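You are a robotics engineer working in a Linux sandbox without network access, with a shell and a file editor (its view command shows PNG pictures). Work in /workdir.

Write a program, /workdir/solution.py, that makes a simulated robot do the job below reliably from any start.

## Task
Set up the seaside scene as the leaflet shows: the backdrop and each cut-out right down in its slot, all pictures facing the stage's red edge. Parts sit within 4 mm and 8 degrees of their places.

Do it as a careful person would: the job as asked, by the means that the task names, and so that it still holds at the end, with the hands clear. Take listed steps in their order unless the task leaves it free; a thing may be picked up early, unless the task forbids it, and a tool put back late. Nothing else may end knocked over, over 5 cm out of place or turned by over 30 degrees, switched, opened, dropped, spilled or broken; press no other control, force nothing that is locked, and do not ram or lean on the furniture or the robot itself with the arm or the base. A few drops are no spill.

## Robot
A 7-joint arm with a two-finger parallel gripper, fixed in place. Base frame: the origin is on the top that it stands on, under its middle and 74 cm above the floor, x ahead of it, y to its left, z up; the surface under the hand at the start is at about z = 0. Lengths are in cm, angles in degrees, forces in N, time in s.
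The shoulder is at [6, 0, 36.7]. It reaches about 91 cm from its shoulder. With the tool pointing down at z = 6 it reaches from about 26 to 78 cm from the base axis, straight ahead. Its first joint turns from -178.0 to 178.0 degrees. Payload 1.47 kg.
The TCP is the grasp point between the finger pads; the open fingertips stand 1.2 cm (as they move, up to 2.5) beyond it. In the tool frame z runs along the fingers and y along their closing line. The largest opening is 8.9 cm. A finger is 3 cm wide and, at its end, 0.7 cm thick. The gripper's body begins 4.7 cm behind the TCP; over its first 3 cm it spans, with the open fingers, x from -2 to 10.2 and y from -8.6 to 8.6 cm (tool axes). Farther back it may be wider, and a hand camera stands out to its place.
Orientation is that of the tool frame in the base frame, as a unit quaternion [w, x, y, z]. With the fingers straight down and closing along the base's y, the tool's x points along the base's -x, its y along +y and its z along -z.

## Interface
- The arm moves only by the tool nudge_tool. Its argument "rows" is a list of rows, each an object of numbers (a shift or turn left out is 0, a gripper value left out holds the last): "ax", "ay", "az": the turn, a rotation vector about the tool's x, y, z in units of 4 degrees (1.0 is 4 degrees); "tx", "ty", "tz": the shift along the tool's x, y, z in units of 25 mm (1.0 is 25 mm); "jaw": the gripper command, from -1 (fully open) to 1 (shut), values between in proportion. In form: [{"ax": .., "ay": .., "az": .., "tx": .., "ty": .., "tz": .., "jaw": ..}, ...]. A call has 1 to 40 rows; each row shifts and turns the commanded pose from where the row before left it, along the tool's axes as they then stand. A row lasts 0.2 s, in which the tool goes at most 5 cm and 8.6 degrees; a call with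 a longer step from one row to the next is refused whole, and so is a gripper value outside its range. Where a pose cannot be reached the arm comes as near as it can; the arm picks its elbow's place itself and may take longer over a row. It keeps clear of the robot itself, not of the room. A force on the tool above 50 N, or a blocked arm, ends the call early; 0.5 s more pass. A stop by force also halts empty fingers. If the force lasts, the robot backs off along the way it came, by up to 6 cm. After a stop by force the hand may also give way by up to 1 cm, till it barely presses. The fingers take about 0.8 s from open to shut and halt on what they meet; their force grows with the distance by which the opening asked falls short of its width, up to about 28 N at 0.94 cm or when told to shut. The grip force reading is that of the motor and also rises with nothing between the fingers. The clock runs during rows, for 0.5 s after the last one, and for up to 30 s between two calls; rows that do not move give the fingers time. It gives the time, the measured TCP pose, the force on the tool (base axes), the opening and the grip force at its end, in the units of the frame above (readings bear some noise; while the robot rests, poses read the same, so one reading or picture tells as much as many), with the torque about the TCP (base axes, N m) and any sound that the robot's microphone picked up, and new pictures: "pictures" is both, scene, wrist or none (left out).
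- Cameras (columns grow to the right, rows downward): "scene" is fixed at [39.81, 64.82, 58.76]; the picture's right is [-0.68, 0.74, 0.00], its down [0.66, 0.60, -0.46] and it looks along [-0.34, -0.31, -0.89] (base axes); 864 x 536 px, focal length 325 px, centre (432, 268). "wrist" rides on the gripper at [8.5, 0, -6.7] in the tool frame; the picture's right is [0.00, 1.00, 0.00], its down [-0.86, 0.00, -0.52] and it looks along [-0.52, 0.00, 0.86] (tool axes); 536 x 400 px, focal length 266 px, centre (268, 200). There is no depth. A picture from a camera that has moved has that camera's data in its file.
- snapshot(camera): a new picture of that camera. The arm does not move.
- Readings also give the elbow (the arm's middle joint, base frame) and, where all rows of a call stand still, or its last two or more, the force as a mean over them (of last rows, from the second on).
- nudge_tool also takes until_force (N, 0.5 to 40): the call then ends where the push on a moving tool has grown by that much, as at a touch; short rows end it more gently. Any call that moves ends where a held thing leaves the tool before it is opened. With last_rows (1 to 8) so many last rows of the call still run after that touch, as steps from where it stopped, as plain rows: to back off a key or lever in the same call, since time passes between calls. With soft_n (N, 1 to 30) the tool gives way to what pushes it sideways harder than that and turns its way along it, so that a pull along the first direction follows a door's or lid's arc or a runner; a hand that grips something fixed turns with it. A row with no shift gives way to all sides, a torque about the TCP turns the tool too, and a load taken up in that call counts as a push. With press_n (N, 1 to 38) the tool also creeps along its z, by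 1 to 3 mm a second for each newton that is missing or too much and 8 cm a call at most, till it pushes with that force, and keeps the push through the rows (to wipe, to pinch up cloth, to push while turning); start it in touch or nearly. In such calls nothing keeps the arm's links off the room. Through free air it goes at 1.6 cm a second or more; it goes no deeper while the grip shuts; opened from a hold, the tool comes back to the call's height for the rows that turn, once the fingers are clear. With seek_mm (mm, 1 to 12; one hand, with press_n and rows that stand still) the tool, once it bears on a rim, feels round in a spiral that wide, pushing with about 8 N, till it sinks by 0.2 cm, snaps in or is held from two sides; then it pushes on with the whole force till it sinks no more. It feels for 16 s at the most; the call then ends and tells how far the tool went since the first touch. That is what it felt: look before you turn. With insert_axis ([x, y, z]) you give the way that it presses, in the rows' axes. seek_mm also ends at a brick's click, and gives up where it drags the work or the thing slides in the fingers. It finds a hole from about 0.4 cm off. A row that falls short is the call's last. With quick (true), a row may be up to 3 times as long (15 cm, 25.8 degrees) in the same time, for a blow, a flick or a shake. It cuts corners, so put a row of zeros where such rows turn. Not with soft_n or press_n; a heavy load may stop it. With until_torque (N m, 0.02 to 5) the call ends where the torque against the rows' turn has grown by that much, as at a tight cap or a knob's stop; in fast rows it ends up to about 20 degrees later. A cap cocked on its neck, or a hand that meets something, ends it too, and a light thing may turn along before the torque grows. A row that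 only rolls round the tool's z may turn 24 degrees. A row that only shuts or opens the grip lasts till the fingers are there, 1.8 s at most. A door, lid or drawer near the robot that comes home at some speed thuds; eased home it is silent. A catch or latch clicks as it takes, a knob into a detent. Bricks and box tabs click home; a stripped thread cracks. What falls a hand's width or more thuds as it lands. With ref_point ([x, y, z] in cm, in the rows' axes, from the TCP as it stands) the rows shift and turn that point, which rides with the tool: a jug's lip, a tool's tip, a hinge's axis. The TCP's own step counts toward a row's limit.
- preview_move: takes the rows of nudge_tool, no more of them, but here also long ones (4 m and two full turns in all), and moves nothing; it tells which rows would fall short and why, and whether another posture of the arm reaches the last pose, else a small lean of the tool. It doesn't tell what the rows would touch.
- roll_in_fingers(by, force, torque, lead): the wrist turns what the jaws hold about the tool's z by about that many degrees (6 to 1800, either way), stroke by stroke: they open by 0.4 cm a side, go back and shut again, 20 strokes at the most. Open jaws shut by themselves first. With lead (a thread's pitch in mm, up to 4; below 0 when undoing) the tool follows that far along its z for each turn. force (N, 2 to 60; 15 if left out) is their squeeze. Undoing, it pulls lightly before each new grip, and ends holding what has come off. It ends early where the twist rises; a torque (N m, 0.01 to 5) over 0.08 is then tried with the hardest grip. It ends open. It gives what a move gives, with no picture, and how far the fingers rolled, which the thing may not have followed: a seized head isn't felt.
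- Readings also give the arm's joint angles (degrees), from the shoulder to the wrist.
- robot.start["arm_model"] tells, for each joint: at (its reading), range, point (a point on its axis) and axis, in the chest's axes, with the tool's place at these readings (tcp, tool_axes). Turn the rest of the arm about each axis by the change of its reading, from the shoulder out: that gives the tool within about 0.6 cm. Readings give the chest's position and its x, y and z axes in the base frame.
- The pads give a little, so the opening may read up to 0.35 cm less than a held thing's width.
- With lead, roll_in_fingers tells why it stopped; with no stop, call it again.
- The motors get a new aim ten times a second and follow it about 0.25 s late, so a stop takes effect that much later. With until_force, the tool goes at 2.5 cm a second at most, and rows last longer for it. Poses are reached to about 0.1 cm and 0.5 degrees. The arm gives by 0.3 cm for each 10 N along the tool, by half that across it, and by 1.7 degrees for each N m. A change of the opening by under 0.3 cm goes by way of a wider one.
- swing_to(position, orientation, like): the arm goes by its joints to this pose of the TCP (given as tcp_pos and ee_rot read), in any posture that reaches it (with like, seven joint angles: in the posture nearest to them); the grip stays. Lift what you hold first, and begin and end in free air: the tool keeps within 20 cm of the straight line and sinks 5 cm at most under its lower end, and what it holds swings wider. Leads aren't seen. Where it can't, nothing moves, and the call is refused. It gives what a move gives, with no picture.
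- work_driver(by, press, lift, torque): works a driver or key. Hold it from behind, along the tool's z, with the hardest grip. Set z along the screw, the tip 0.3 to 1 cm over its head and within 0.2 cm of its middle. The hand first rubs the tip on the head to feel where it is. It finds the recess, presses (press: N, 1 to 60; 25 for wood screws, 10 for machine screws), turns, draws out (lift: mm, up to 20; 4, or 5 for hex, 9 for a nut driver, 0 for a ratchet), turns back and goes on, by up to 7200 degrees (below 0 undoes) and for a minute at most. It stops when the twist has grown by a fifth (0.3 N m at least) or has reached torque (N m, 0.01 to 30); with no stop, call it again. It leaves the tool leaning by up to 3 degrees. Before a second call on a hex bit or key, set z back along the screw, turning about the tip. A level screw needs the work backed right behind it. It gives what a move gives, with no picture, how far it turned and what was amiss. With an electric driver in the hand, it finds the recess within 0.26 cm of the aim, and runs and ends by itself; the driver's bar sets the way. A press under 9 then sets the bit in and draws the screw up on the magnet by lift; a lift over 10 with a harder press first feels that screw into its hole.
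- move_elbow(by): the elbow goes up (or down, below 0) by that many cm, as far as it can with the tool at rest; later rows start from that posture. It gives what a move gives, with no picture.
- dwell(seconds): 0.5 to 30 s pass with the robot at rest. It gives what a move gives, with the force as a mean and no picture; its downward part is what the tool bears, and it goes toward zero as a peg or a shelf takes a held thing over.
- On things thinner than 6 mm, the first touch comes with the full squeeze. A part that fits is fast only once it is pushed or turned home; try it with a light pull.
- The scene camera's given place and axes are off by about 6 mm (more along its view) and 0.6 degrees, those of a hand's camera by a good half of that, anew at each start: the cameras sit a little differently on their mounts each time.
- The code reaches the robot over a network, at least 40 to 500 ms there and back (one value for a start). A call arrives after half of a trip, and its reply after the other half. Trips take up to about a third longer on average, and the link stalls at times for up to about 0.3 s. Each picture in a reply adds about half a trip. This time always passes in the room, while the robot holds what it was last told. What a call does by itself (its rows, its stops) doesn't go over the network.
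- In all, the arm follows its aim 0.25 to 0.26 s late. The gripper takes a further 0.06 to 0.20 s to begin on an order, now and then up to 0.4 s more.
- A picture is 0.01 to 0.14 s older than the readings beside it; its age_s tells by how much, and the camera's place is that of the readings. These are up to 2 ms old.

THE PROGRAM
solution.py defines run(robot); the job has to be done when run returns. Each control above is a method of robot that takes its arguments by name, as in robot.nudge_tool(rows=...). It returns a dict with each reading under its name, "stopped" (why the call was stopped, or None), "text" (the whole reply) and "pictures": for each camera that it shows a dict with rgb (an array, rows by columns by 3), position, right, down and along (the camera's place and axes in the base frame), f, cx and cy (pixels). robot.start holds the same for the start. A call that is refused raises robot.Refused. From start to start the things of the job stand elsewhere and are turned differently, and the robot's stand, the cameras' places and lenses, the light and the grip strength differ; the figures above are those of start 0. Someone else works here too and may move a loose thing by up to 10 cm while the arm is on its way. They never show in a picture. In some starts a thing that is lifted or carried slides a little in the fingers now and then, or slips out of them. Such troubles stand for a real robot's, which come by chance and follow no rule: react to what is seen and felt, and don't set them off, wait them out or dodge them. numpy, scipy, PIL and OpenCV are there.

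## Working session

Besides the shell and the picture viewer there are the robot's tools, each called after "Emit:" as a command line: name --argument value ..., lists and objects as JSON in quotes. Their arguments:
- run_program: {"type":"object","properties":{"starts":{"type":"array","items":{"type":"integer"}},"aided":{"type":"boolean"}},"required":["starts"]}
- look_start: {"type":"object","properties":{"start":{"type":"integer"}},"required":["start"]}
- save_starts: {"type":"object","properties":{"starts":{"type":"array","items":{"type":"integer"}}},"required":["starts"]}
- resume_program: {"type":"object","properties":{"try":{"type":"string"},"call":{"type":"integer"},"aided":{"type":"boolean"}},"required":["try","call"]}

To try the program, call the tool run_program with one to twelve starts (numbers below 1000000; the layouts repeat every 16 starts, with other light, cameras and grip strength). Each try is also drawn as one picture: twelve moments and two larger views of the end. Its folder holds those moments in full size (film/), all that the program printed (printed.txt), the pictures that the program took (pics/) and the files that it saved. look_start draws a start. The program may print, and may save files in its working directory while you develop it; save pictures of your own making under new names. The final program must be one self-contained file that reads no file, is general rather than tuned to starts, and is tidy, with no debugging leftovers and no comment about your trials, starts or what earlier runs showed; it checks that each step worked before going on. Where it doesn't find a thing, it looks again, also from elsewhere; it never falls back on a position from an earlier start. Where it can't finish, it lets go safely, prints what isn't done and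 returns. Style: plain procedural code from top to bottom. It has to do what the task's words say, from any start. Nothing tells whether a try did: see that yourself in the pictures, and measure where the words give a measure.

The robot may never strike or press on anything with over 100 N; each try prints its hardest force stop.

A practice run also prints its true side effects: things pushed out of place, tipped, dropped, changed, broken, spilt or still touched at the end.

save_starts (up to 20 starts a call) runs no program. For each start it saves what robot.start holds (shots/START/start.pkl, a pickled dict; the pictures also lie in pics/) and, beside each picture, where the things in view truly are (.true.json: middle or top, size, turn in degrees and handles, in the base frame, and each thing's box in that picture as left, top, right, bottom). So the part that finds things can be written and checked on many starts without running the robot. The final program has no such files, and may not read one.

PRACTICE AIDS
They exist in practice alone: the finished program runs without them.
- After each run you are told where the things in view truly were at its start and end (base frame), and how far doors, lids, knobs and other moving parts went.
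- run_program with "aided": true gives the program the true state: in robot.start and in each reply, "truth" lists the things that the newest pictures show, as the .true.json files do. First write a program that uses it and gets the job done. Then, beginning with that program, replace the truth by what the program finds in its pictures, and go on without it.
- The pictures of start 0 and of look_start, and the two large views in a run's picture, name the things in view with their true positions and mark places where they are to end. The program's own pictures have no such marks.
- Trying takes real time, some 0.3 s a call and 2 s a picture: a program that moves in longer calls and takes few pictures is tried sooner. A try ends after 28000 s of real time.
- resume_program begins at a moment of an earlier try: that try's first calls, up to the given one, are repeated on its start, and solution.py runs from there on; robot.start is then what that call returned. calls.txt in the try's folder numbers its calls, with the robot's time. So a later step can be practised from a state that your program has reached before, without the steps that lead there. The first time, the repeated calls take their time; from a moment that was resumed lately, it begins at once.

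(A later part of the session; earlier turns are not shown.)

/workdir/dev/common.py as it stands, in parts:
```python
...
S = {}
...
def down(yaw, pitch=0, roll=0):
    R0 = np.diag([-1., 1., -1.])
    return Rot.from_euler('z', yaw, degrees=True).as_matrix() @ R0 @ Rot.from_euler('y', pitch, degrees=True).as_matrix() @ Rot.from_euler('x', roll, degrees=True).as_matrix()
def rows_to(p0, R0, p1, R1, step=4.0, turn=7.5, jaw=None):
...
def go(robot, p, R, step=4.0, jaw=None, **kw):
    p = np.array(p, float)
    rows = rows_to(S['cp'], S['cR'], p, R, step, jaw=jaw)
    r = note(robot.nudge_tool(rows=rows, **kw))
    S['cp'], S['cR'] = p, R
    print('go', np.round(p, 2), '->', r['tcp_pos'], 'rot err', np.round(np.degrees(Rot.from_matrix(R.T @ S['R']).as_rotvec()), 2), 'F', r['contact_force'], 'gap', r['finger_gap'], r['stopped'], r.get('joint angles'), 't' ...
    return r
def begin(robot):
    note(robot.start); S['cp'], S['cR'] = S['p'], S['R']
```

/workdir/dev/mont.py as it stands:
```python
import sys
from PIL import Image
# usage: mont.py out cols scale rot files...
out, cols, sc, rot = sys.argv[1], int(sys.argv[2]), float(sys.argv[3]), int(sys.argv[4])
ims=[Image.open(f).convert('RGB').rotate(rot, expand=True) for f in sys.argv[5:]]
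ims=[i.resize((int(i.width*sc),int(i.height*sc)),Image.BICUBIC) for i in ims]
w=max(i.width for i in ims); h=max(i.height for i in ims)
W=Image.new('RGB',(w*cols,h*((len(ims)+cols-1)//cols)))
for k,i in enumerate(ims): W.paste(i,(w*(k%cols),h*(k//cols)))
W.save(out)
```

View /workdir/pics/a.png

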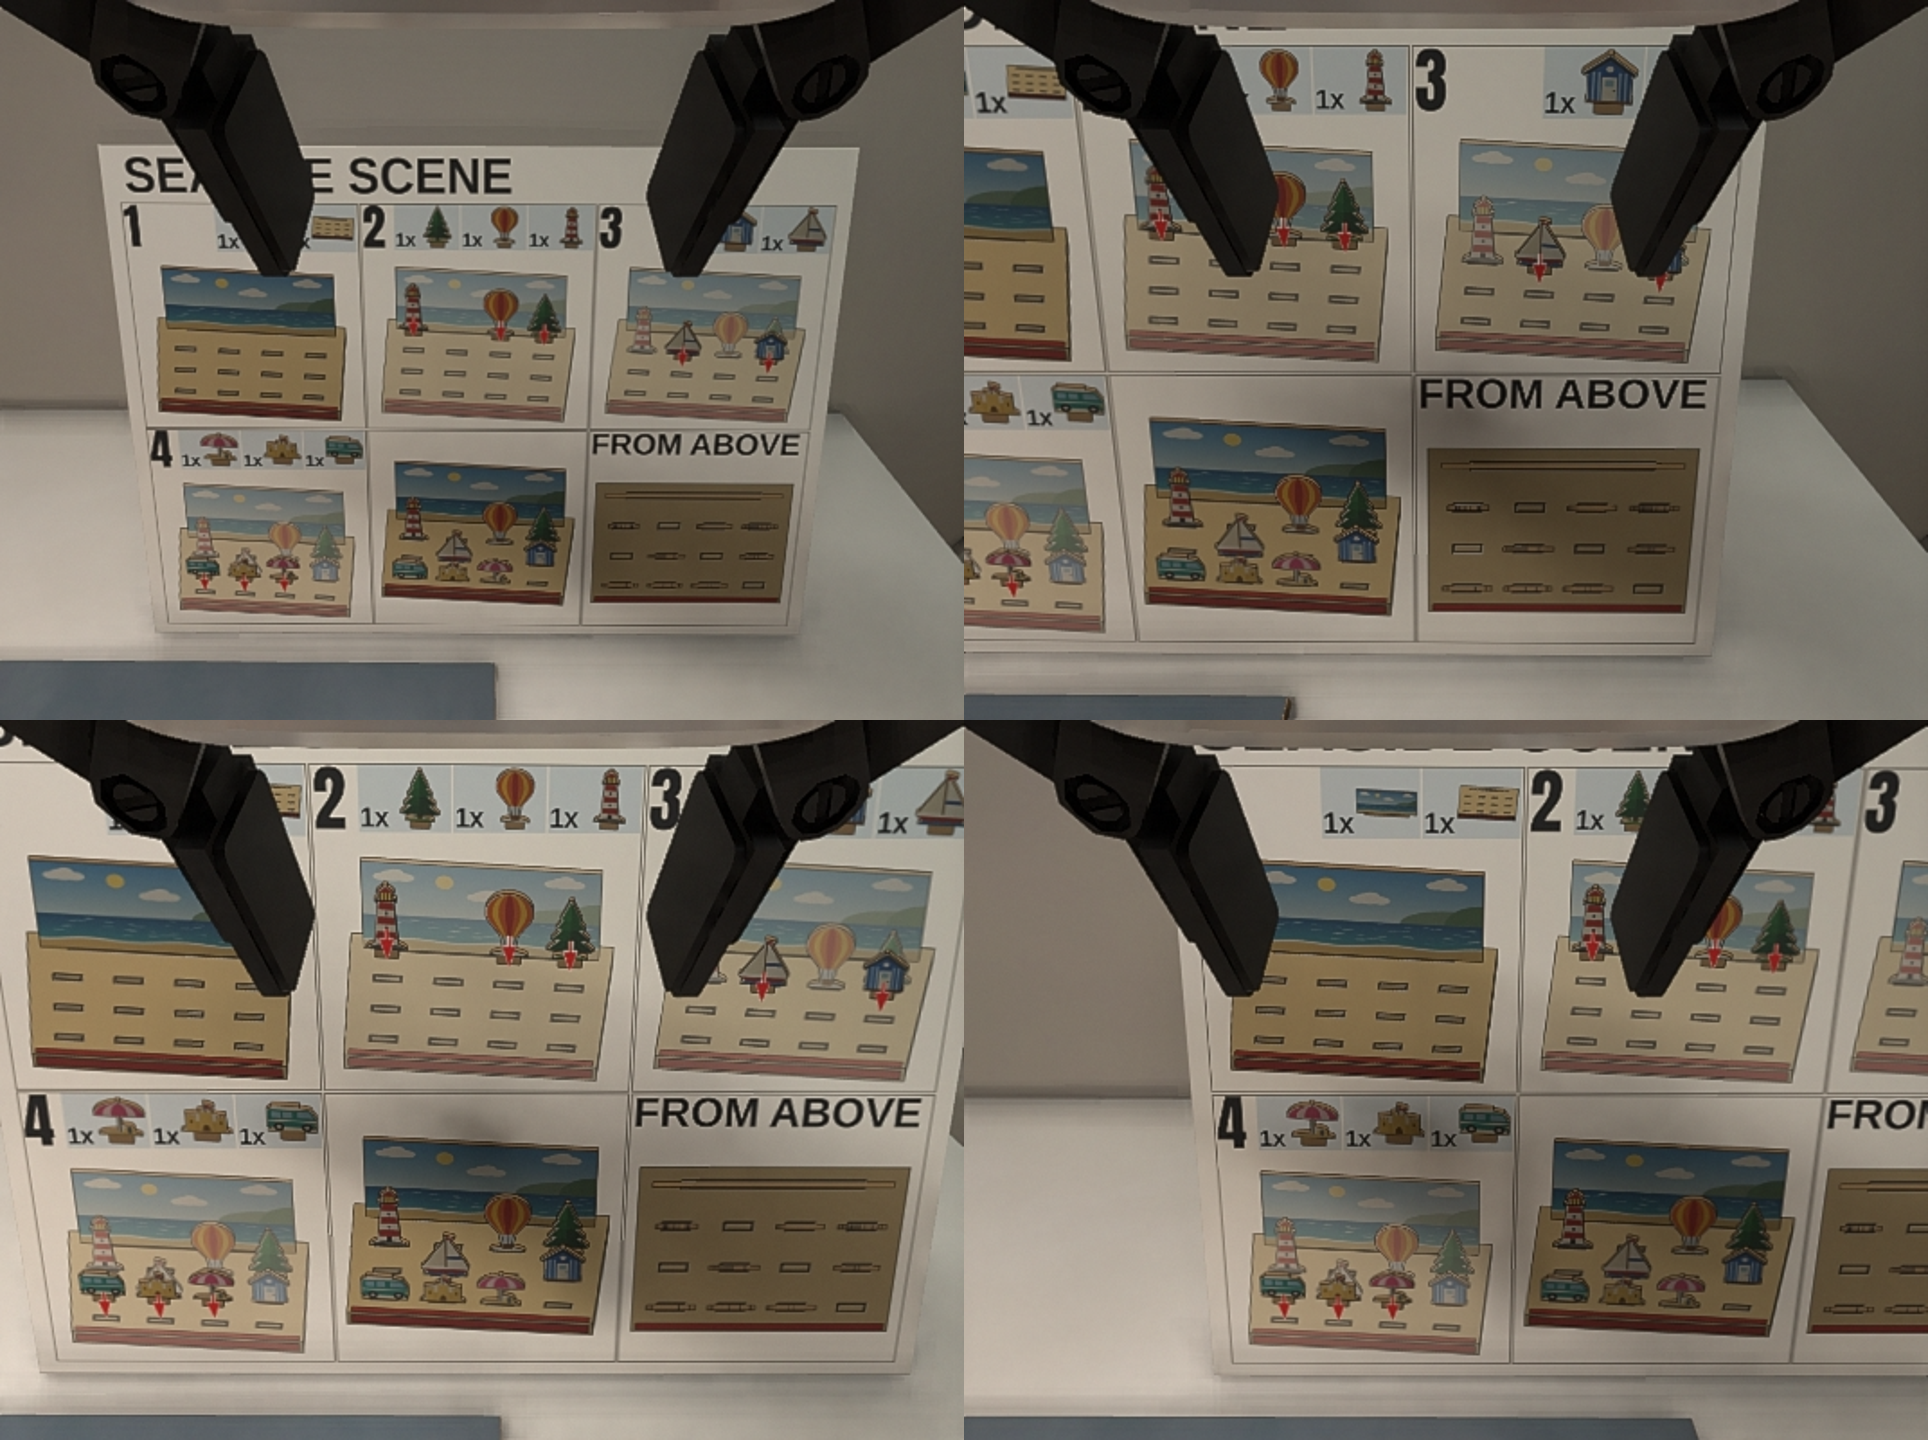

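View /workdir/pics/b.png

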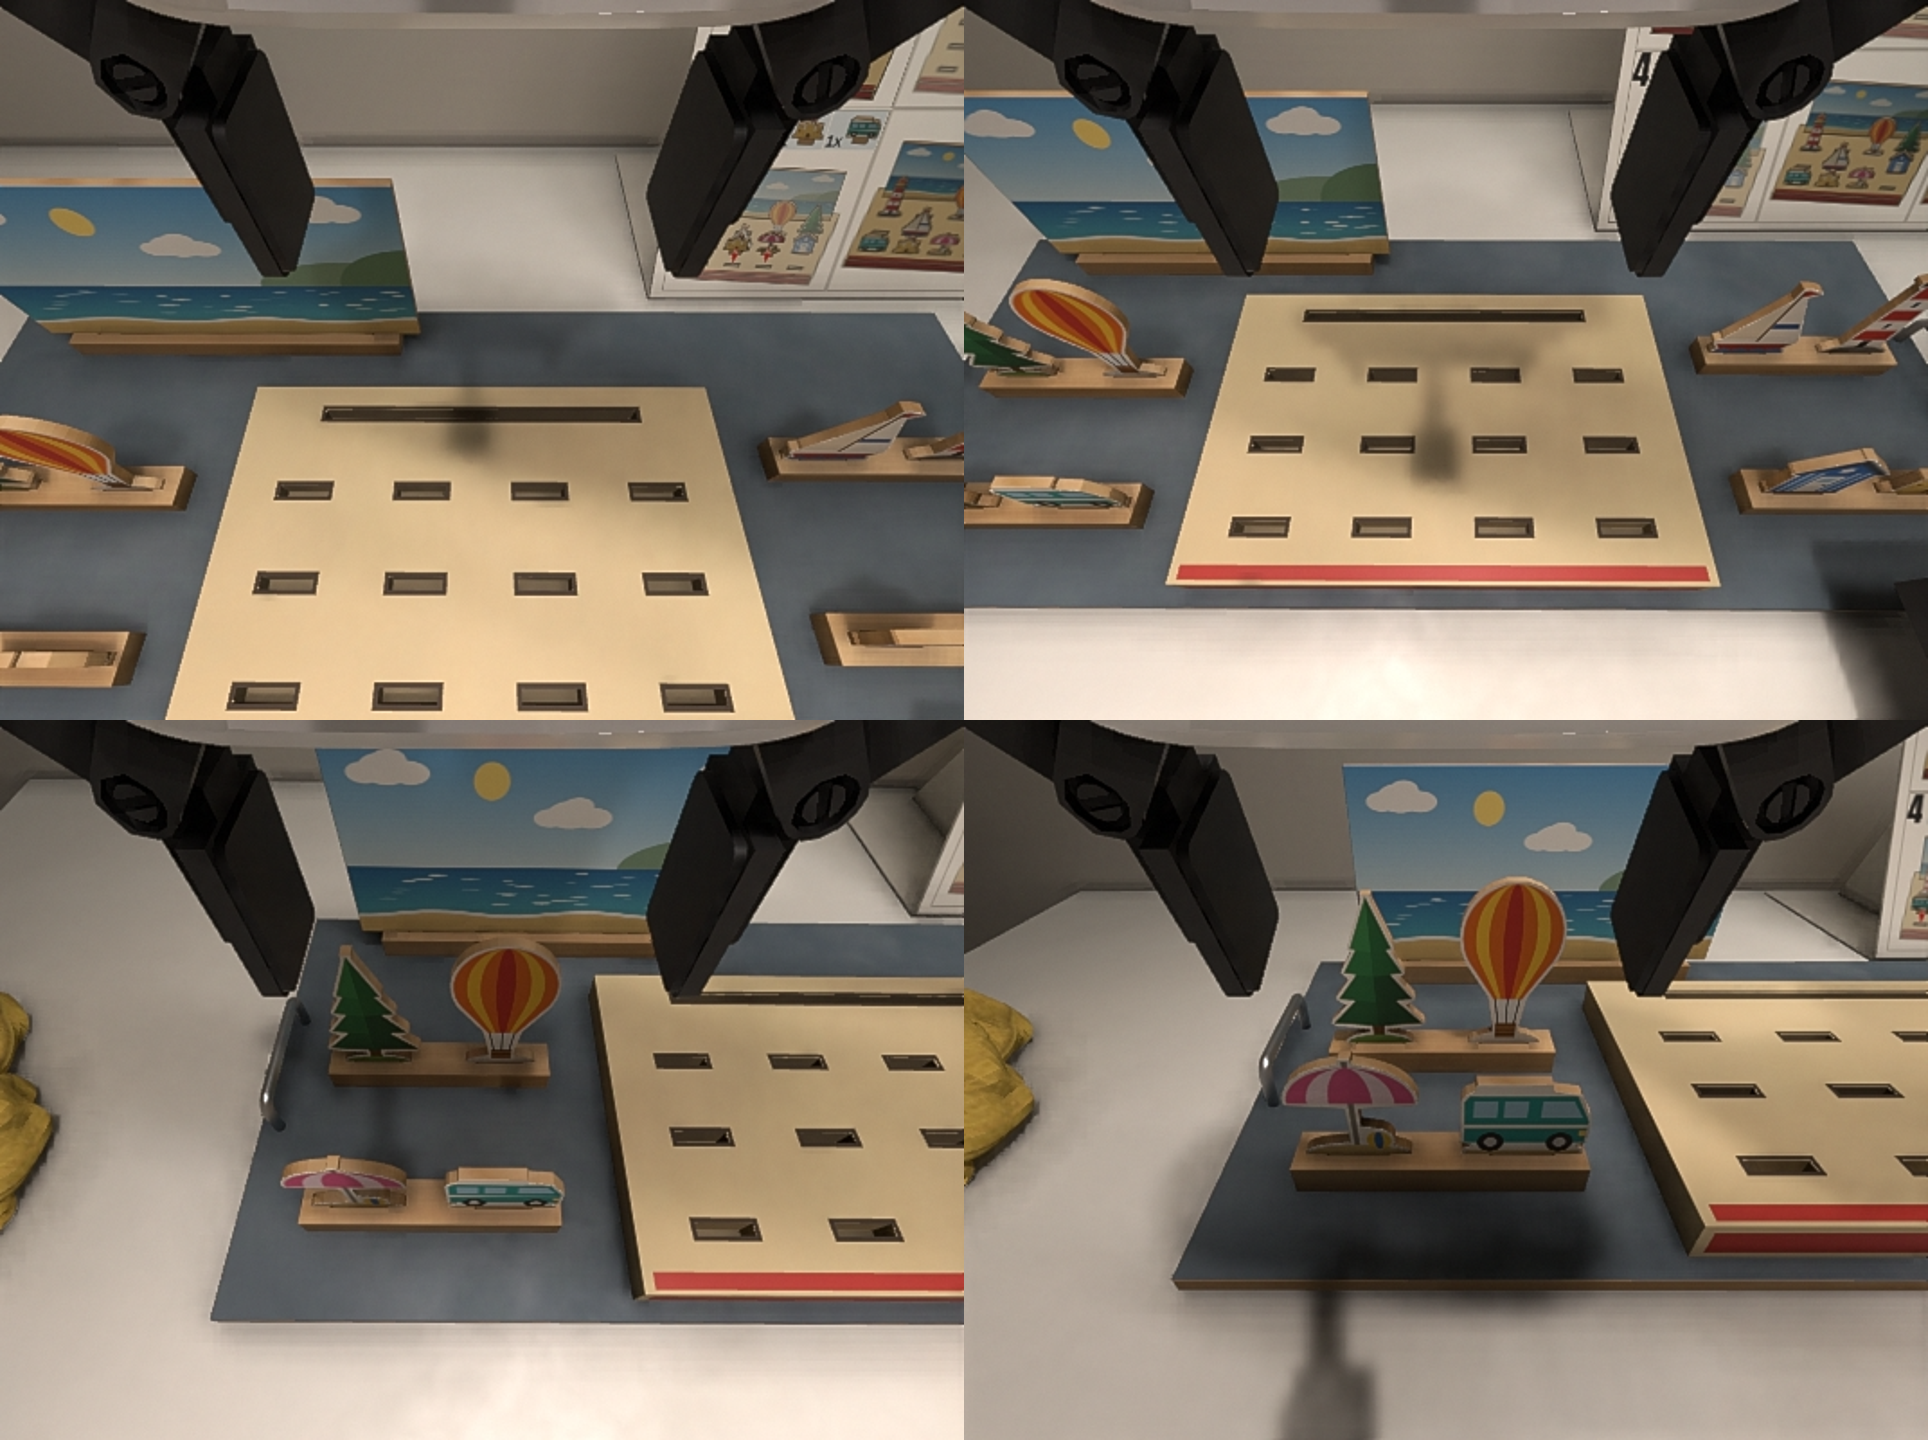

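```bash
cd /workdir; python3 dev/mont.py pics/a.png 2 1.15 0 shots/3/pics/000_scene.png shots/7/pics/000_scene.png shots/10/pics/000_scene.png shots/2/pics/000_scene.png; python3 - <<'EOF'
import pickle
for s in range(16):
    d=pickle.load(open(f'shots/{s}/start.pkl','rb'))
    print(s,d['chest position'],d['arm_model']['point'][:2], d['finger_gap'])
EOF
```

```text
0 [0.01, 0.01, 36.68] [[6.0, 0.0, 0.0], [6.0, 0.0, 0.0]] 8.88
1 [-0.01, -0.03, 36.69] [[6.0, 0.0, 0.0], [6.0, 0.0, 0.0]] 8.9
2 [-0.0, 0.01, 36.68] [[6.0, 0.0, 0.0], [6.0, 0.0, 0.0]] 8.87
3 [0.01, 0.0, 36.69] [[6.0, 0.0, 0.0], [6.0, 0.0, 0.0]] 8.89
4 [0.0, 0.01, 36.71] [[6.0, 0.0, 0.0], [6.0, 0.0, 0.0]] 8.89
5 [-0.01, 0.0, 36.71] [[6.0, 0.0, 0.0], [6.0, 0.0, 0.0]] 8.87
6 [0.01, 0.01, 36.7] [[6.0, 0.0, 0.0], [6.0, 0.0, 0.0]] 8.87
7 [-0.0, -0.01, 36.71] [[6.0, 0.0, 0.0], [6.0, 0.0, 0.0]] 8.88
8 [-0.0, 0.0, 36.71] [[6.0, 0.0, 0.0], [6.0, 0.0, 0.0]] 8.87
9 [-0.0, -0.0, 36.69] [[6.0, 0.0, 0.0], [6.0, 0.0, 0.0]] 8.88
10 [0.0, -0.01, 36.71] [[6.0, 0.0, 0.0], [6.0, 0.0, 0.0]] 8.88
11 [-0.0, 0.0, 36.69] [[6.0, 0.0, 0.0], [6.0, 0.0, 0.0]] 8.9
12 [-0.02, 0.0, 36.7] [[6.0, 0.0, 0.0], [6.0, 0.0, 0.0]] 8.86
13 [0.01, 0.01, 36.7] [[6.0, 0.0, 0.0], [6.0, 0.0, 0.0]] 8.88
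14 [0.0, -0.01, 36.7] [[6.0, 0.0, 0.0], [6.0, 0.0, 0.0]] 8.85
15 [0.02, -0.01, 36.71] [[6.0, 0.0, 0.0], [6.0, 0.0, 0.0]] 8.86
```

View /workdir/pics/a.png

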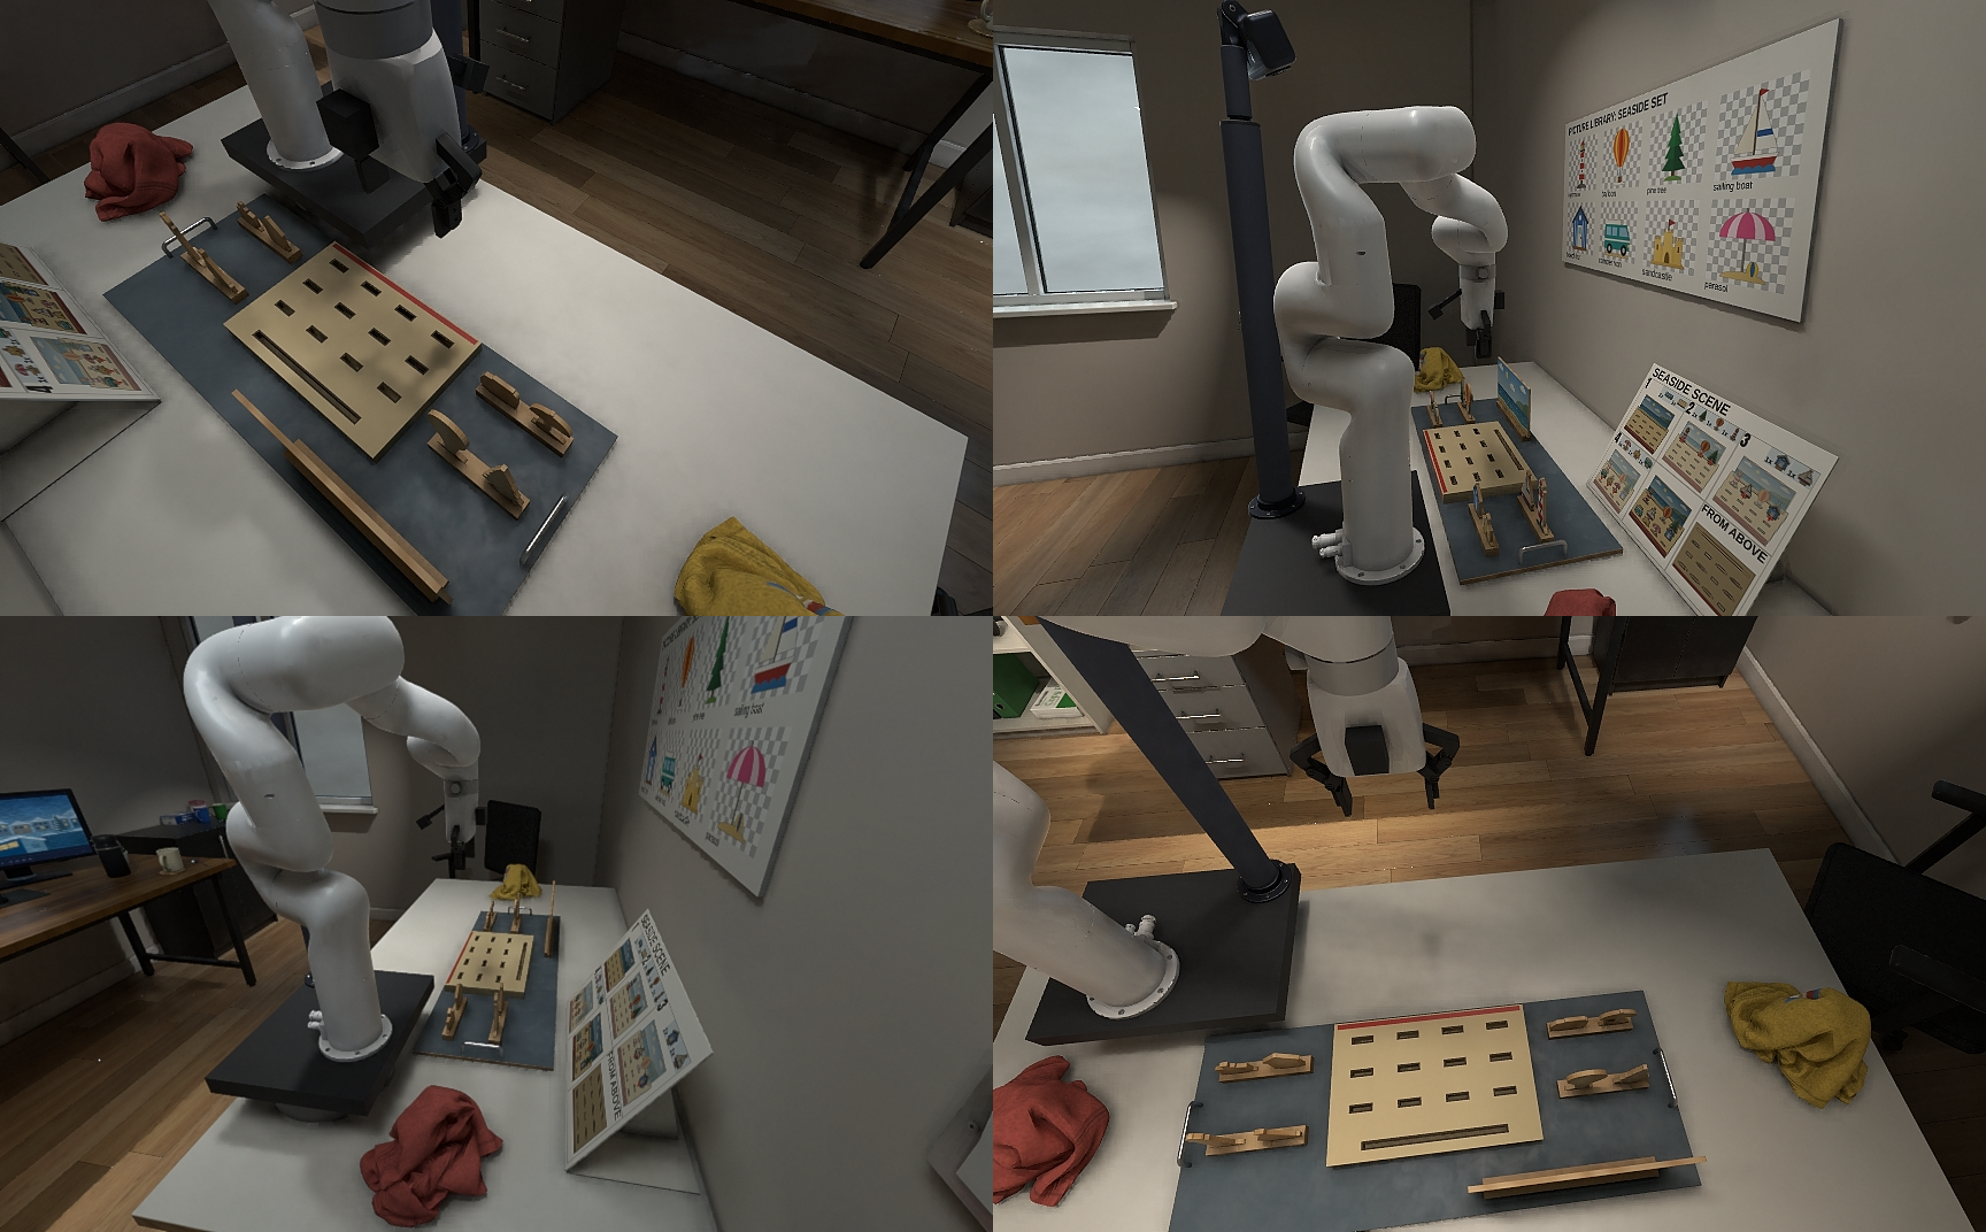

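```bash
cd /workdir; cat > dev/vis.py <<'EOF'
import numpy as np, cv2, json
from PIL import Image
def load(path):
    c = json.load(open(path.replace('.png', '.json')))
    for k in ('position', 'right', 'down', 'along'): c[k] = np.array(c[k], float)
    c['rgb'] = np.array(Image.open(path).convert('RGB'))
    return c
def proj(c, P):
    d = np.asarray(P, float) - c['position']
    z = d @ c['along']
    return np.stack([c['cx'] + c['f'] * (d @ c['right']) / z, c['cy'] + c['f'] * (d @ c['down']) / z], -1)
def plane(c, o, u, v, w, h, res, off=0.5):
    a, b = np.meshgrid((np.arange(w) + .5) * res, (np.arange(h) + .5) * res)
    P = np.asarray(o, float) + a[..., None] * np.asarray(u, float) + b[..., None] * np.asarray(v, float)
    q = (proj(c, P) - off).astype(np.float32)
    return cv2.remap(c['rgb'], q[..., 0], q[..., 1], cv2.INTER_CUBIC)
EOF
python3 - <<'EOF'
import sys; sys.path.insert(0,'dev')
from vis import *
ims=[]
for n in ['009','011']:
    c=load(f'runs/003_start0/pics/{n}_wrist.png')
    im=plane(c,[35,59,3.3],[0,-1,0],[-1,0,0],1600,1100,0.02)
    for k in range(0,1600,50): cv2.line(im,(k,0),(k,12),(255,0,0),1)
    for k in range(0,1100,50): cv2.line(im,(0,k),(12,k),(255,0,0),1)
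    ims.append(im)
Image.fromarray(np.vstack(ims)).save('pics/a.png')
EOF
cat dev/common.py > solution.py; cat >> solution.py <<'EOF'
def run(robot):
    begin(robot)
    go(robot, [26, 22, 24], down(-90))
    for p in ([19.5, 14, 7], [19.5, 6.5, 8], [19.5, -1, 7], [19.5,-1,14], [29.5, -1, 11], [27.5, 72, 11], [39, 61, 15]):
        for roll in (0, -15, -30, -45, -60, 15, 30, 45):
            R = down(-90, roll)
            hi = np.array(p, float); hi[2] = 24
            rows = rows_to(S['cp'], S['cR'], hi, R, 100, 100) + rows_to(hi, R, np.array(p, float), R, 100, 100)
            r = robot.preview_move(rows=rows)
            print(p, roll, np.round(R[:, 2], 2), r['text'].replace('\n', ' | ')[:600])
    print({k: v for k, v in r.items() if k != 'truth'})
EOF
```

```text
(no output)
```

View /workdir/pics/a.png

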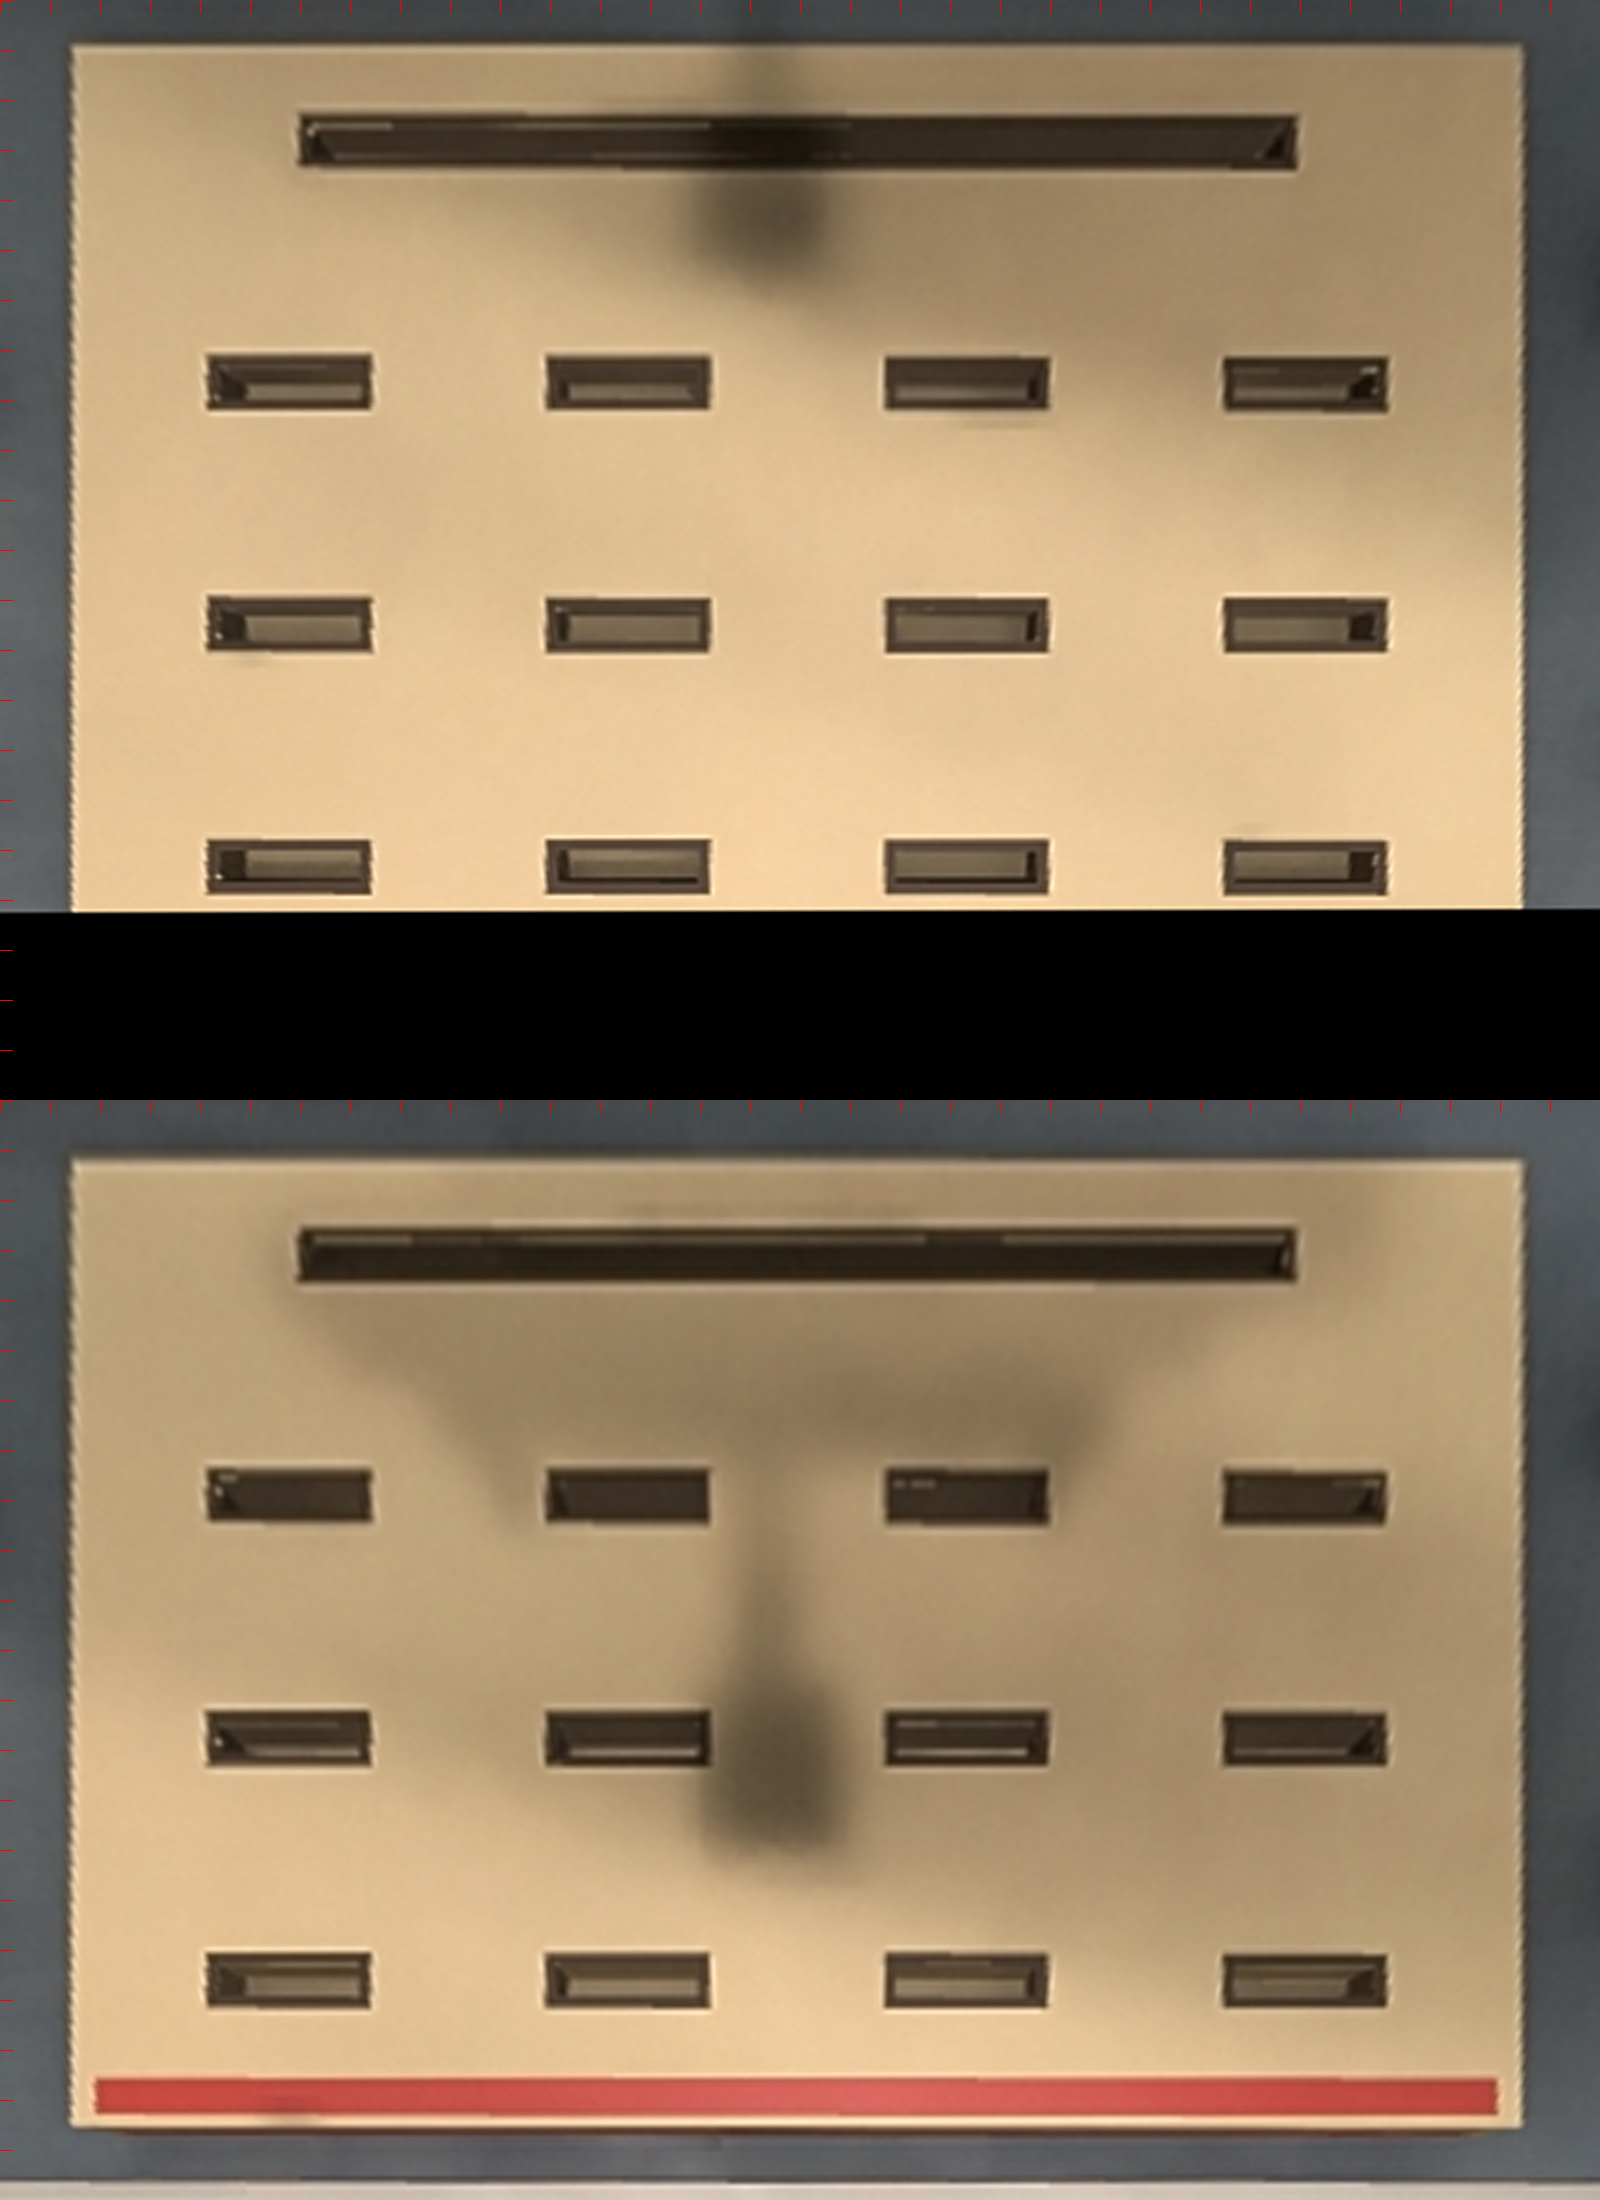

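Emit:
run_program --starts '[3]' --aided true

```text
start 3: the program ran to its end; ended at 10 s after 57 calls; force stops 0; side effects: none; picture: runs/004_start3/film.png
truly, at the start (base frame, cm): seaside backdrop middle [39.0, 46.0, 8.5], turned -90.0 degrees; lighthouse cut-out middle [29.5, -1.0, 6.8], turned -90.0 degrees; balloon cut-out middle [27.5, 49.5, 6.7], turned -90.0 degrees; pine tree cut-out middle [27.5, 57.0, 6.4], turned -90.0 degrees; sailing boat cut-out middle [29.5, 6.6, 5.5], turned -90.0 degrees; beach hut cut-out middle [19.5, 6.5, 5.0], turned -90.0 degrees; camper van cut-out middle [18.5, 49.5, 4.1], turned -90.0 degrees; sandcastle cut-out middle [19.5, -1.0, 4.2], turned -90.0 degrees; parasol cut-out middle [18.5, 57.0, 4.7], turned -90.0 degrees; slotted stage middle [24.0, 28.0, 2.2], turned -90.0 degrees; cut-out board middle [27.5, 28.0, 2.1], turned -90.0 degrees
truly, at the end (base frame, cm): seaside backdrop middle [39.0, 46.0, 8.5], turned -90.0 degrees; lighthouse cut-out middle [29.5, -1.0, 6.8], turned -90.0 degrees; balloon cut-out middle [27.5, 49.5, 6.7], turned -90.0 degrees; pine tree cut-out middle [27.5, 57.0, 6.4], turned -90.0 degrees; sailing boat cut-out middle [29.5, 6.6, 5.5], turned -90.0 degrees; beach hut cut-out middle [19.5, 6.5, 5.0], turned -90.0 degrees; camper van cut-out middle [18.5, 49.5, 4.1], turned -90.0 degrees; sandcastle cut-out middle [19.5, -1.0, 4.2], turned -90.0 degrees; parasol cut-out middle [18.5, 57.0, 4.7], turned -90.0 degrees; slotted stage middle [24.0, 28.0, 2.2], turned -90.0 degrees; cut-out board middle [27.5, 28.0, 2.1], turned -90.0 degrees; seaside scene leaflet middle [54.6, -6.7, 13.3], turned -91.0 degrees
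9.5, -1, 11] -60 [ 0.   -0.87 -0.5 ] every row is in reach
[29.5, -1, 11] 15 [-0.    0.26 -0.97] every row is in reach
[29.5, -1, 11] 30 [-0.    0.5  -0.87] every row is in reach
[29.5, -1, 11] 45 [-0.    0.71 -0.71] every row is in reach
[27.5, 72, 11] 0 [ 0.  0. -1.] would fall short: row 1, 2 (row 1: the arm is stretched; short by 3.8 cm and 0.0 degrees; no clear posture reaches the last pose from here; it does with the tool turned by [30.0, 0.0, 0.0] degrees about the base axes)
[27.5, 72, 11] -15 [ 0.   -0.26 -0.97] would fall short: row 1, 2 (row 1: the arm is stretched; short by 9.5 cm and 3.0 degrees; no clear posture reaches the last pose from here)
[27.5, 72, 11] -30 [ 0.   -0.5  -0.87] would fall short: row 1, 2 (row 1: the arm is stretched; short by 13.8 cm and 8.0 degrees; no clear posture reaches the last pose from here)
[27.5, 72, 11] -45 [ 0.   -0.71 -0.71] would fall short: row 1, 2 (row 1: the arm is stretched; short by 17.1 cm and 15.0 degrees; no clear posture reaches the last pose from here)
[27.5, 72, 11] -60 [ 0.   -0.87 -0.5 ] would fall short: row 1, 2 (row 1: the arm is stretched; short by 19.8 cm and 24.0 degrees; no clear posture reaches the last pose from here)
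[27.5, 72, 11] 15 [-0.    0.26 -0.97] every row is in reach
[27.5, 72, 11] 30 [-0.    0.5  -0.87] every row is in reach
[27.5, 72, 11] 45 [-0.    0.71 -0.71] every row is in reach
[39, 61, 15] 0 [ 0.  0. -1.] every row is in reach
[39, 61, 15] -15 [ 0.   -0.26 -0.97] would fall short: row 1, 2 (row 1: the arm is stretched; short by 3.7 cm and 1.0 degrees; no clear posture reaches the last pose from here; it does with the tool turned by [30.0, 0.0, 0.0] degrees about the base axes)
[39, 61, 15] -30 [ 0.   -0.5  -0.87] would fall short: row 1, 2 (row 1: the arm is stretched; short by 7.9 cm and 5.0 degrees; no clear posture reaches the last pose from here)
[39, 61, 15] -45 [ 0.   -0.71 -0.71] would fall short: row 1, 2 (row 1: the arm is stretched; short by 11.0 cm and 12.0 degrees; no clear posture reaches the last pose from here)
[39, 61, 15] -60 [ 0.   -0.87 -0.5 ] would fall short: row 1, 2 (row 1: the arm is stretched; short by 13.5 cm and 19.0 degrees; no clear posture reaches the last pose from here)
[39, 61, 15] 15 [-0.    0.26 -0.97] every row is in reach
[39, 61, 15] 30 [-0.    0.5  -0.87] every row is in reach
[39, 61, 15] 45 [-0.    0.71 -0.71] every row is in reach
{'stopped': None, 'text': 'every row is in reach', 'every row is in reach': '', 'pictures': {}}
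```

```bash
cd /workdir; cut -c1-330 runs/004_start3/printed.txt | head -42
```

```text
go [26. 22. 24.] -> [26.01, 21.95, 23.98] rot err [0.16 0.   0.  ] F [-0.1, 0.0, -0.2] gap 8.89 None [42.5, -27.6, 5.3, 158.2, 3.3, 49.4, -45.0] t 3.1
[19.5, 14, 7] 0 [ 0.  0. -1.] would fall short: row 2 (row 2: the arm would meet the robot's body; short by 4.0 cm and 0.0 degrees; no clear posture reaches the last pose from here; it does with the tool turned by [0.0, 30.0, 0.0] degrees about the base axes)
[19.5, 14, 7] -15 [ 0.   -0.26 -0.97] would fall short: row 2 (row 2: the arm would meet the robot's body; short by 4.0 cm and 0.0 degrees; no clear posture reaches the last pose from here; it does with the tool turned by [0.0, 29.0, -8.0] degrees about the base axes)
[19.5, 14, 7] -30 [ 0.   -0.5  -0.87] would fall short: row 2 (row 2: the arm would meet the robot's body; short by 4.1 cm and 0.0 degrees; no clear posture reaches the last pose from here; it does with the tool turned by [0.0, 26.0, -15.0] degrees about the base axes)
[19.5, 14, 7] -45 [ 0.   -0.71 -0.71] would fall short: row 2 (row 2: the arm would meet the robot's body; short by 4.1 cm and 0.0 degrees; no clear posture reaches the last pose from here; it does with the tool turned by [0.0, 21.0, -21.0] degrees about the base axes)
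[19.5, 14, 7] -60 [ 0.   -0.87 -0.5 ] would fall short: row 2 (row 2: the arm would meet the robot's body; short by 4.1 cm and 0.0 degrees; no clear posture reaches the last pose from here; it does with the tool turned by [0.0, 15.0, -26.0] degrees about the base axes)
[19.5, 14, 7] 15 [-0.    0.26 -0.97] would fall short: row 2 (row 2: joint 2, 4 at its end (1 is at the shoulder); short by 12.9 cm and 0.0 degrees; no clear posture reaches the last pose from here; it does with the tool turned by [0.0, 29.0, 8.0] degrees about the base axes)
[19.5, 14, 7] 30 [-0.    0.5  -0.87] would fall short: row 1, 2 (row 1: joint 2, 4 at its end (1 is at the shoulder); short by 1.2 cm and 3.0 degrees; no clear posture reaches the last pose from here; it does with the tool turned by [0.0, 26.0, 15.0] degrees about the base axes)
[19.5, 14, 7] 45 [-0.    0.71 -0.71] would fall short: row 1, 2 (row 1: joint 2, 4 at its end (1 is at the shoulder); short by 3.0 cm and 13.0 degrees; no clear posture reaches the last pose from here; it does with the tool turned by [0.0, 21.0, 21.0] degrees about the base axes)
[19.5, 6.5, 8] 0 [ 0.  0. -1.] would fall short: row 2 (row 2: joint 2, 4 at its end (1 is at the shoulder); short by 10.6 cm and 0.0 degrees; no clear posture reaches the last pose from here; it does with the tool turned by [0.0, 30.0, 0.0] degrees about the base axes)
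[19.5, 6.5, 8] -15 [ 0.   -0.26 -0.97] would fall short: row 2 (row 2: the arm would meet the robot's body; short by 3.0 cm and 0.0 degrees; no clear posture reaches the last pose from here; it does with the tool turned by [0.0, 29.0, -8.0] degrees about the base axes)
[19.5, 6.5, 8] -30 [ 0.   -0.5  -0.87] would fall short: row 2 (row 2: the arm would meet the robot's body; short by 3.1 cm and 0.0 degrees; no clear posture reaches the last pose from here; it does with the tool turned by [0.0, 26.0, -15.0] degrees about the base axes)
[19.5, 6.5, 8] -45 [ 0.   -0.71 -0.71] would fall short: row 2 (row 2: the arm would meet the robot's body; short by 3.1 cm and 0.0 degrees; no clear posture reaches the last pose from here; it does with the tool turned by [0.0, 21.0, -21.0] degrees about the base axes)
[19.5, 6.5, 8] -60 [ 0.   -0.87 -0.5 ] would fall short: row 2 (row 2: the arm would meet the robot's body; short by 3.1 cm and 0.0 degrees; no clear posture reaches the last pose from here; it does with the tool turned by [0.0, 15.0, -26.0] degrees about the base axes)
[19.5, 6.5, 8] 15 [-0.    0.26 -0.97] would fall short: row 1, 2 (row 1: the arm would meet the robot's body; short by 0.5 cm and 0.0 degrees; no clear posture reaches the last pose from here; it does with the tool turned by [0.0, 29.0, 8.0] degrees about the base axes)
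[19.5, 6.5, 8] 30 [-0.    0.5  -0.87] would fall short: row 1, 2 (row 1: the arm would meet the robot's body; short by 1.6 cm and 3.0 degrees; no clear posture reaches the last pose from here; it does with the tool turned by [0.0, 26.0, 15.0] degrees about the base axes)
[19.5, 6.5, 8] 45 [-0.    0.71 -0.71] would fall short: row 1, 2 (row 1: the arm would meet the robot's body; short by 2.4 cm and 7.0 degrees; no clear posture reaches the last pose from here; it does with the tool turned by [0.0, 21.0, 21.0] degrees about the base axes)
[19.5, -1, 7] 0 [ 0.  0. -1.] would fall short: row 1, 2 (row 1: the arm would meet the robot's body; short by 5.0 cm and 0.0 degrees; no clear posture reaches the last pose from here; it does with the tool turned by [0.0, 30.0, 0.0] degrees about the base axes)
[19.5, -1, 7] -15 [ 0.   -0.26 -0.97] would fall short: row 1, 2 (row 1: the arm would meet the robot's body; short by 4.1 cm and 2.0 degrees; no clear posture reaches the last pose from here; it does with the tool turned by [0.0, 29.0, -8.0] degrees about the base axes)
[19.5, -1, 7] -30 [ 0.   -0.5  -0.87] would fall short: row 1, 2 (row 1: the arm would meet the robot's body; short by 3.0 cm and 4.0 degrees; no clear posture reaches the last pose from here; it does with the tool turned by [0.0, 26.0, -15.0] degrees about the base axes)
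[19.5, -1, 7] -45 [ 0.   -0.71 -0.71] would fall short: row 1, 2 (row 1: the arm would meet the robot's body; short by 1.7 cm and 3.0 degrees; no clear posture reaches the last pose from here; it does with the tool turned by [0.0, 21.0, -21.0] degrees about the base axes)
[19.5, -1, 7] -60 [ 0.   -0.87 -0.5 ] would fall short: row 2 (row 2: the arm would meet the robot's body; short by 14.2 cm and 0.0 degrees; no clear posture reaches the last pose from here; it does with the tool turned by [0.0, 15.0, -26.0] degrees about the base axes)
[19.5, -1, 7] 15 [-0.    0.26 -0.97] would fall short: row 1, 2 (row 1: the arm would meet the robot's body; short by 5.7 cm and 4.0 degrees; no clear posture reaches the last pose from here; it does with the tool turned by [0.0, 29.0, 8.0] degrees about the base axes)
[19.5, -1, 7] 30 [-0.    0.5  -0.87] would fall short: row 1, 2 (row 1: the arm would meet the robot's body; short by 6.5 cm and 8.0 degrees; no clear posture reaches the last pose from here; it does with the tool turned by [0.0, 26.0, 15.0] degrees about the base axes)
[19.5, -1, 7] 45 [-0.    0.71 -0.71] would fall short: row 1, 2 (row 1: the arm would meet the robot's body; short by 6.7 cm and 13.0 degrees; no clear posture reaches the last pose from here; it does with the tool turned by [0.0, 21.0, 21.0] degrees about the base axes)
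[19.5, -1, 14] 0 [ 0.  0. -1.] would fall short: row 1, 2 (row 1: the arm would meet the robot's body; short by 5.0 cm and 0.0 degrees; no clear posture reaches the last pose from here; it does with the tool turned by [0.0, 30.0, 0.0] degrees about the base axes)
[19.5, -1, 14] -15 [ 0.   -0.26 -0.97] would fall short: row 1, 2 (row 1: the arm would meet the robot's body; short by 4.1 cm and 2.0 degrees; no clear posture reaches the last pose from here; it does with the tool turned by [0.0, 29.0, -8.0] degrees about the base axes)
[19.5, -1, 14] -30 [ 0.   -0.5  -0.87] would fall short: row 1, 2 (row 1: the arm would meet the robot's body; short by 3.0 cm and 4.0 degrees; no clear posture reaches the last pose from here; it does with the tool turned by [0.0, 26.0, -15.0] degrees about the base axes)
[19.5, -1, 14] -45 [ 0.   -0.71 -0.71] would fall short: row 1, 2 (row 1: the arm would meet the robot's body; short by 1.7 cm and 3.0 degrees; no clear posture reaches the last pose from here; it does with the tool turned by [0.0, 21.0, -21.0] degrees about the base axes)
[19.5, -1, 14] -60 [ 0.   -0.87 -0.5 ] would fall short: row 2 (row 2: the arm would meet the robot's body; short by 7.2 cm and 0.0 degrees; no clear posture reaches the last pose from here; it does with the tool turned by [0.0, 15.0, -26.0] degrees about the base axes)
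[19.5, -1, 14] 15 [-0.    0.26 -0.97] would fall short: row 1, 2 (row 1: the arm would meet the robot's body; short by 5.7 cm and 4.0 degrees; no clear posture reaches the last pose from here; it does with the tool turned by [0.0, 29.0, 8.0] degrees about the base axes)
[19.5, -1, 14] 30 [-0.    0.5  -0.87] would fall short: row 1, 2 (row 1: the arm would meet the robot's body; short by 6.5 cm and 8.0 degrees; no clear posture reaches the last pose from here; it does with the tool turned by [0.0, 26.0, 15.0] degrees about the base axes)
[19.5, -1, 14] 45 [-0.    0.71 -0.71] would fall short: row 1, 2 (row 1: the arm would meet the robot's body; short by 6.7 cm and 13.0 degrees; no clear posture reaches the last pose from here; it does with the tool turned by [0.0, 21.0, 21.0] degrees about the base axes)
[29.5, -1, 11] 0 [ 0.  0. -1.] every row is in reach
[29.5, -1, 11] -15 [ 0.   -0.26 -0.97] every row is in reach
[29.5, -1, 11] -30 [ 0.   -0.5  -0.87] every row is in reach
[29.5, -1, 11] -45 [ 0.   -0.71 -0.71] every row is in reach
[29.5, -1, 11] -60 [ 0.   -0.87 -0.5 ] every row is in reach
[29.5, -1, 11] 15 [-0.    0.26 -0.97] every row is in reach
[29.5, -1, 11] 30 [-0.    0.5  -0.87] every row is in reach
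[29.5, -1, 11] 45 [-0.    0.71 -0.71] every row is in reach
[27.5, 72, 11] 0 [ 0.  0. -1.] would fall short: row 1, 2 (row 1: the arm is stretched; short by 3.8 cm and 0.0 degrees; no clear posture reaches the last pose from here; it does with the tool turned by [30.0, 0.0, 0.0] degrees about the base axes)
```

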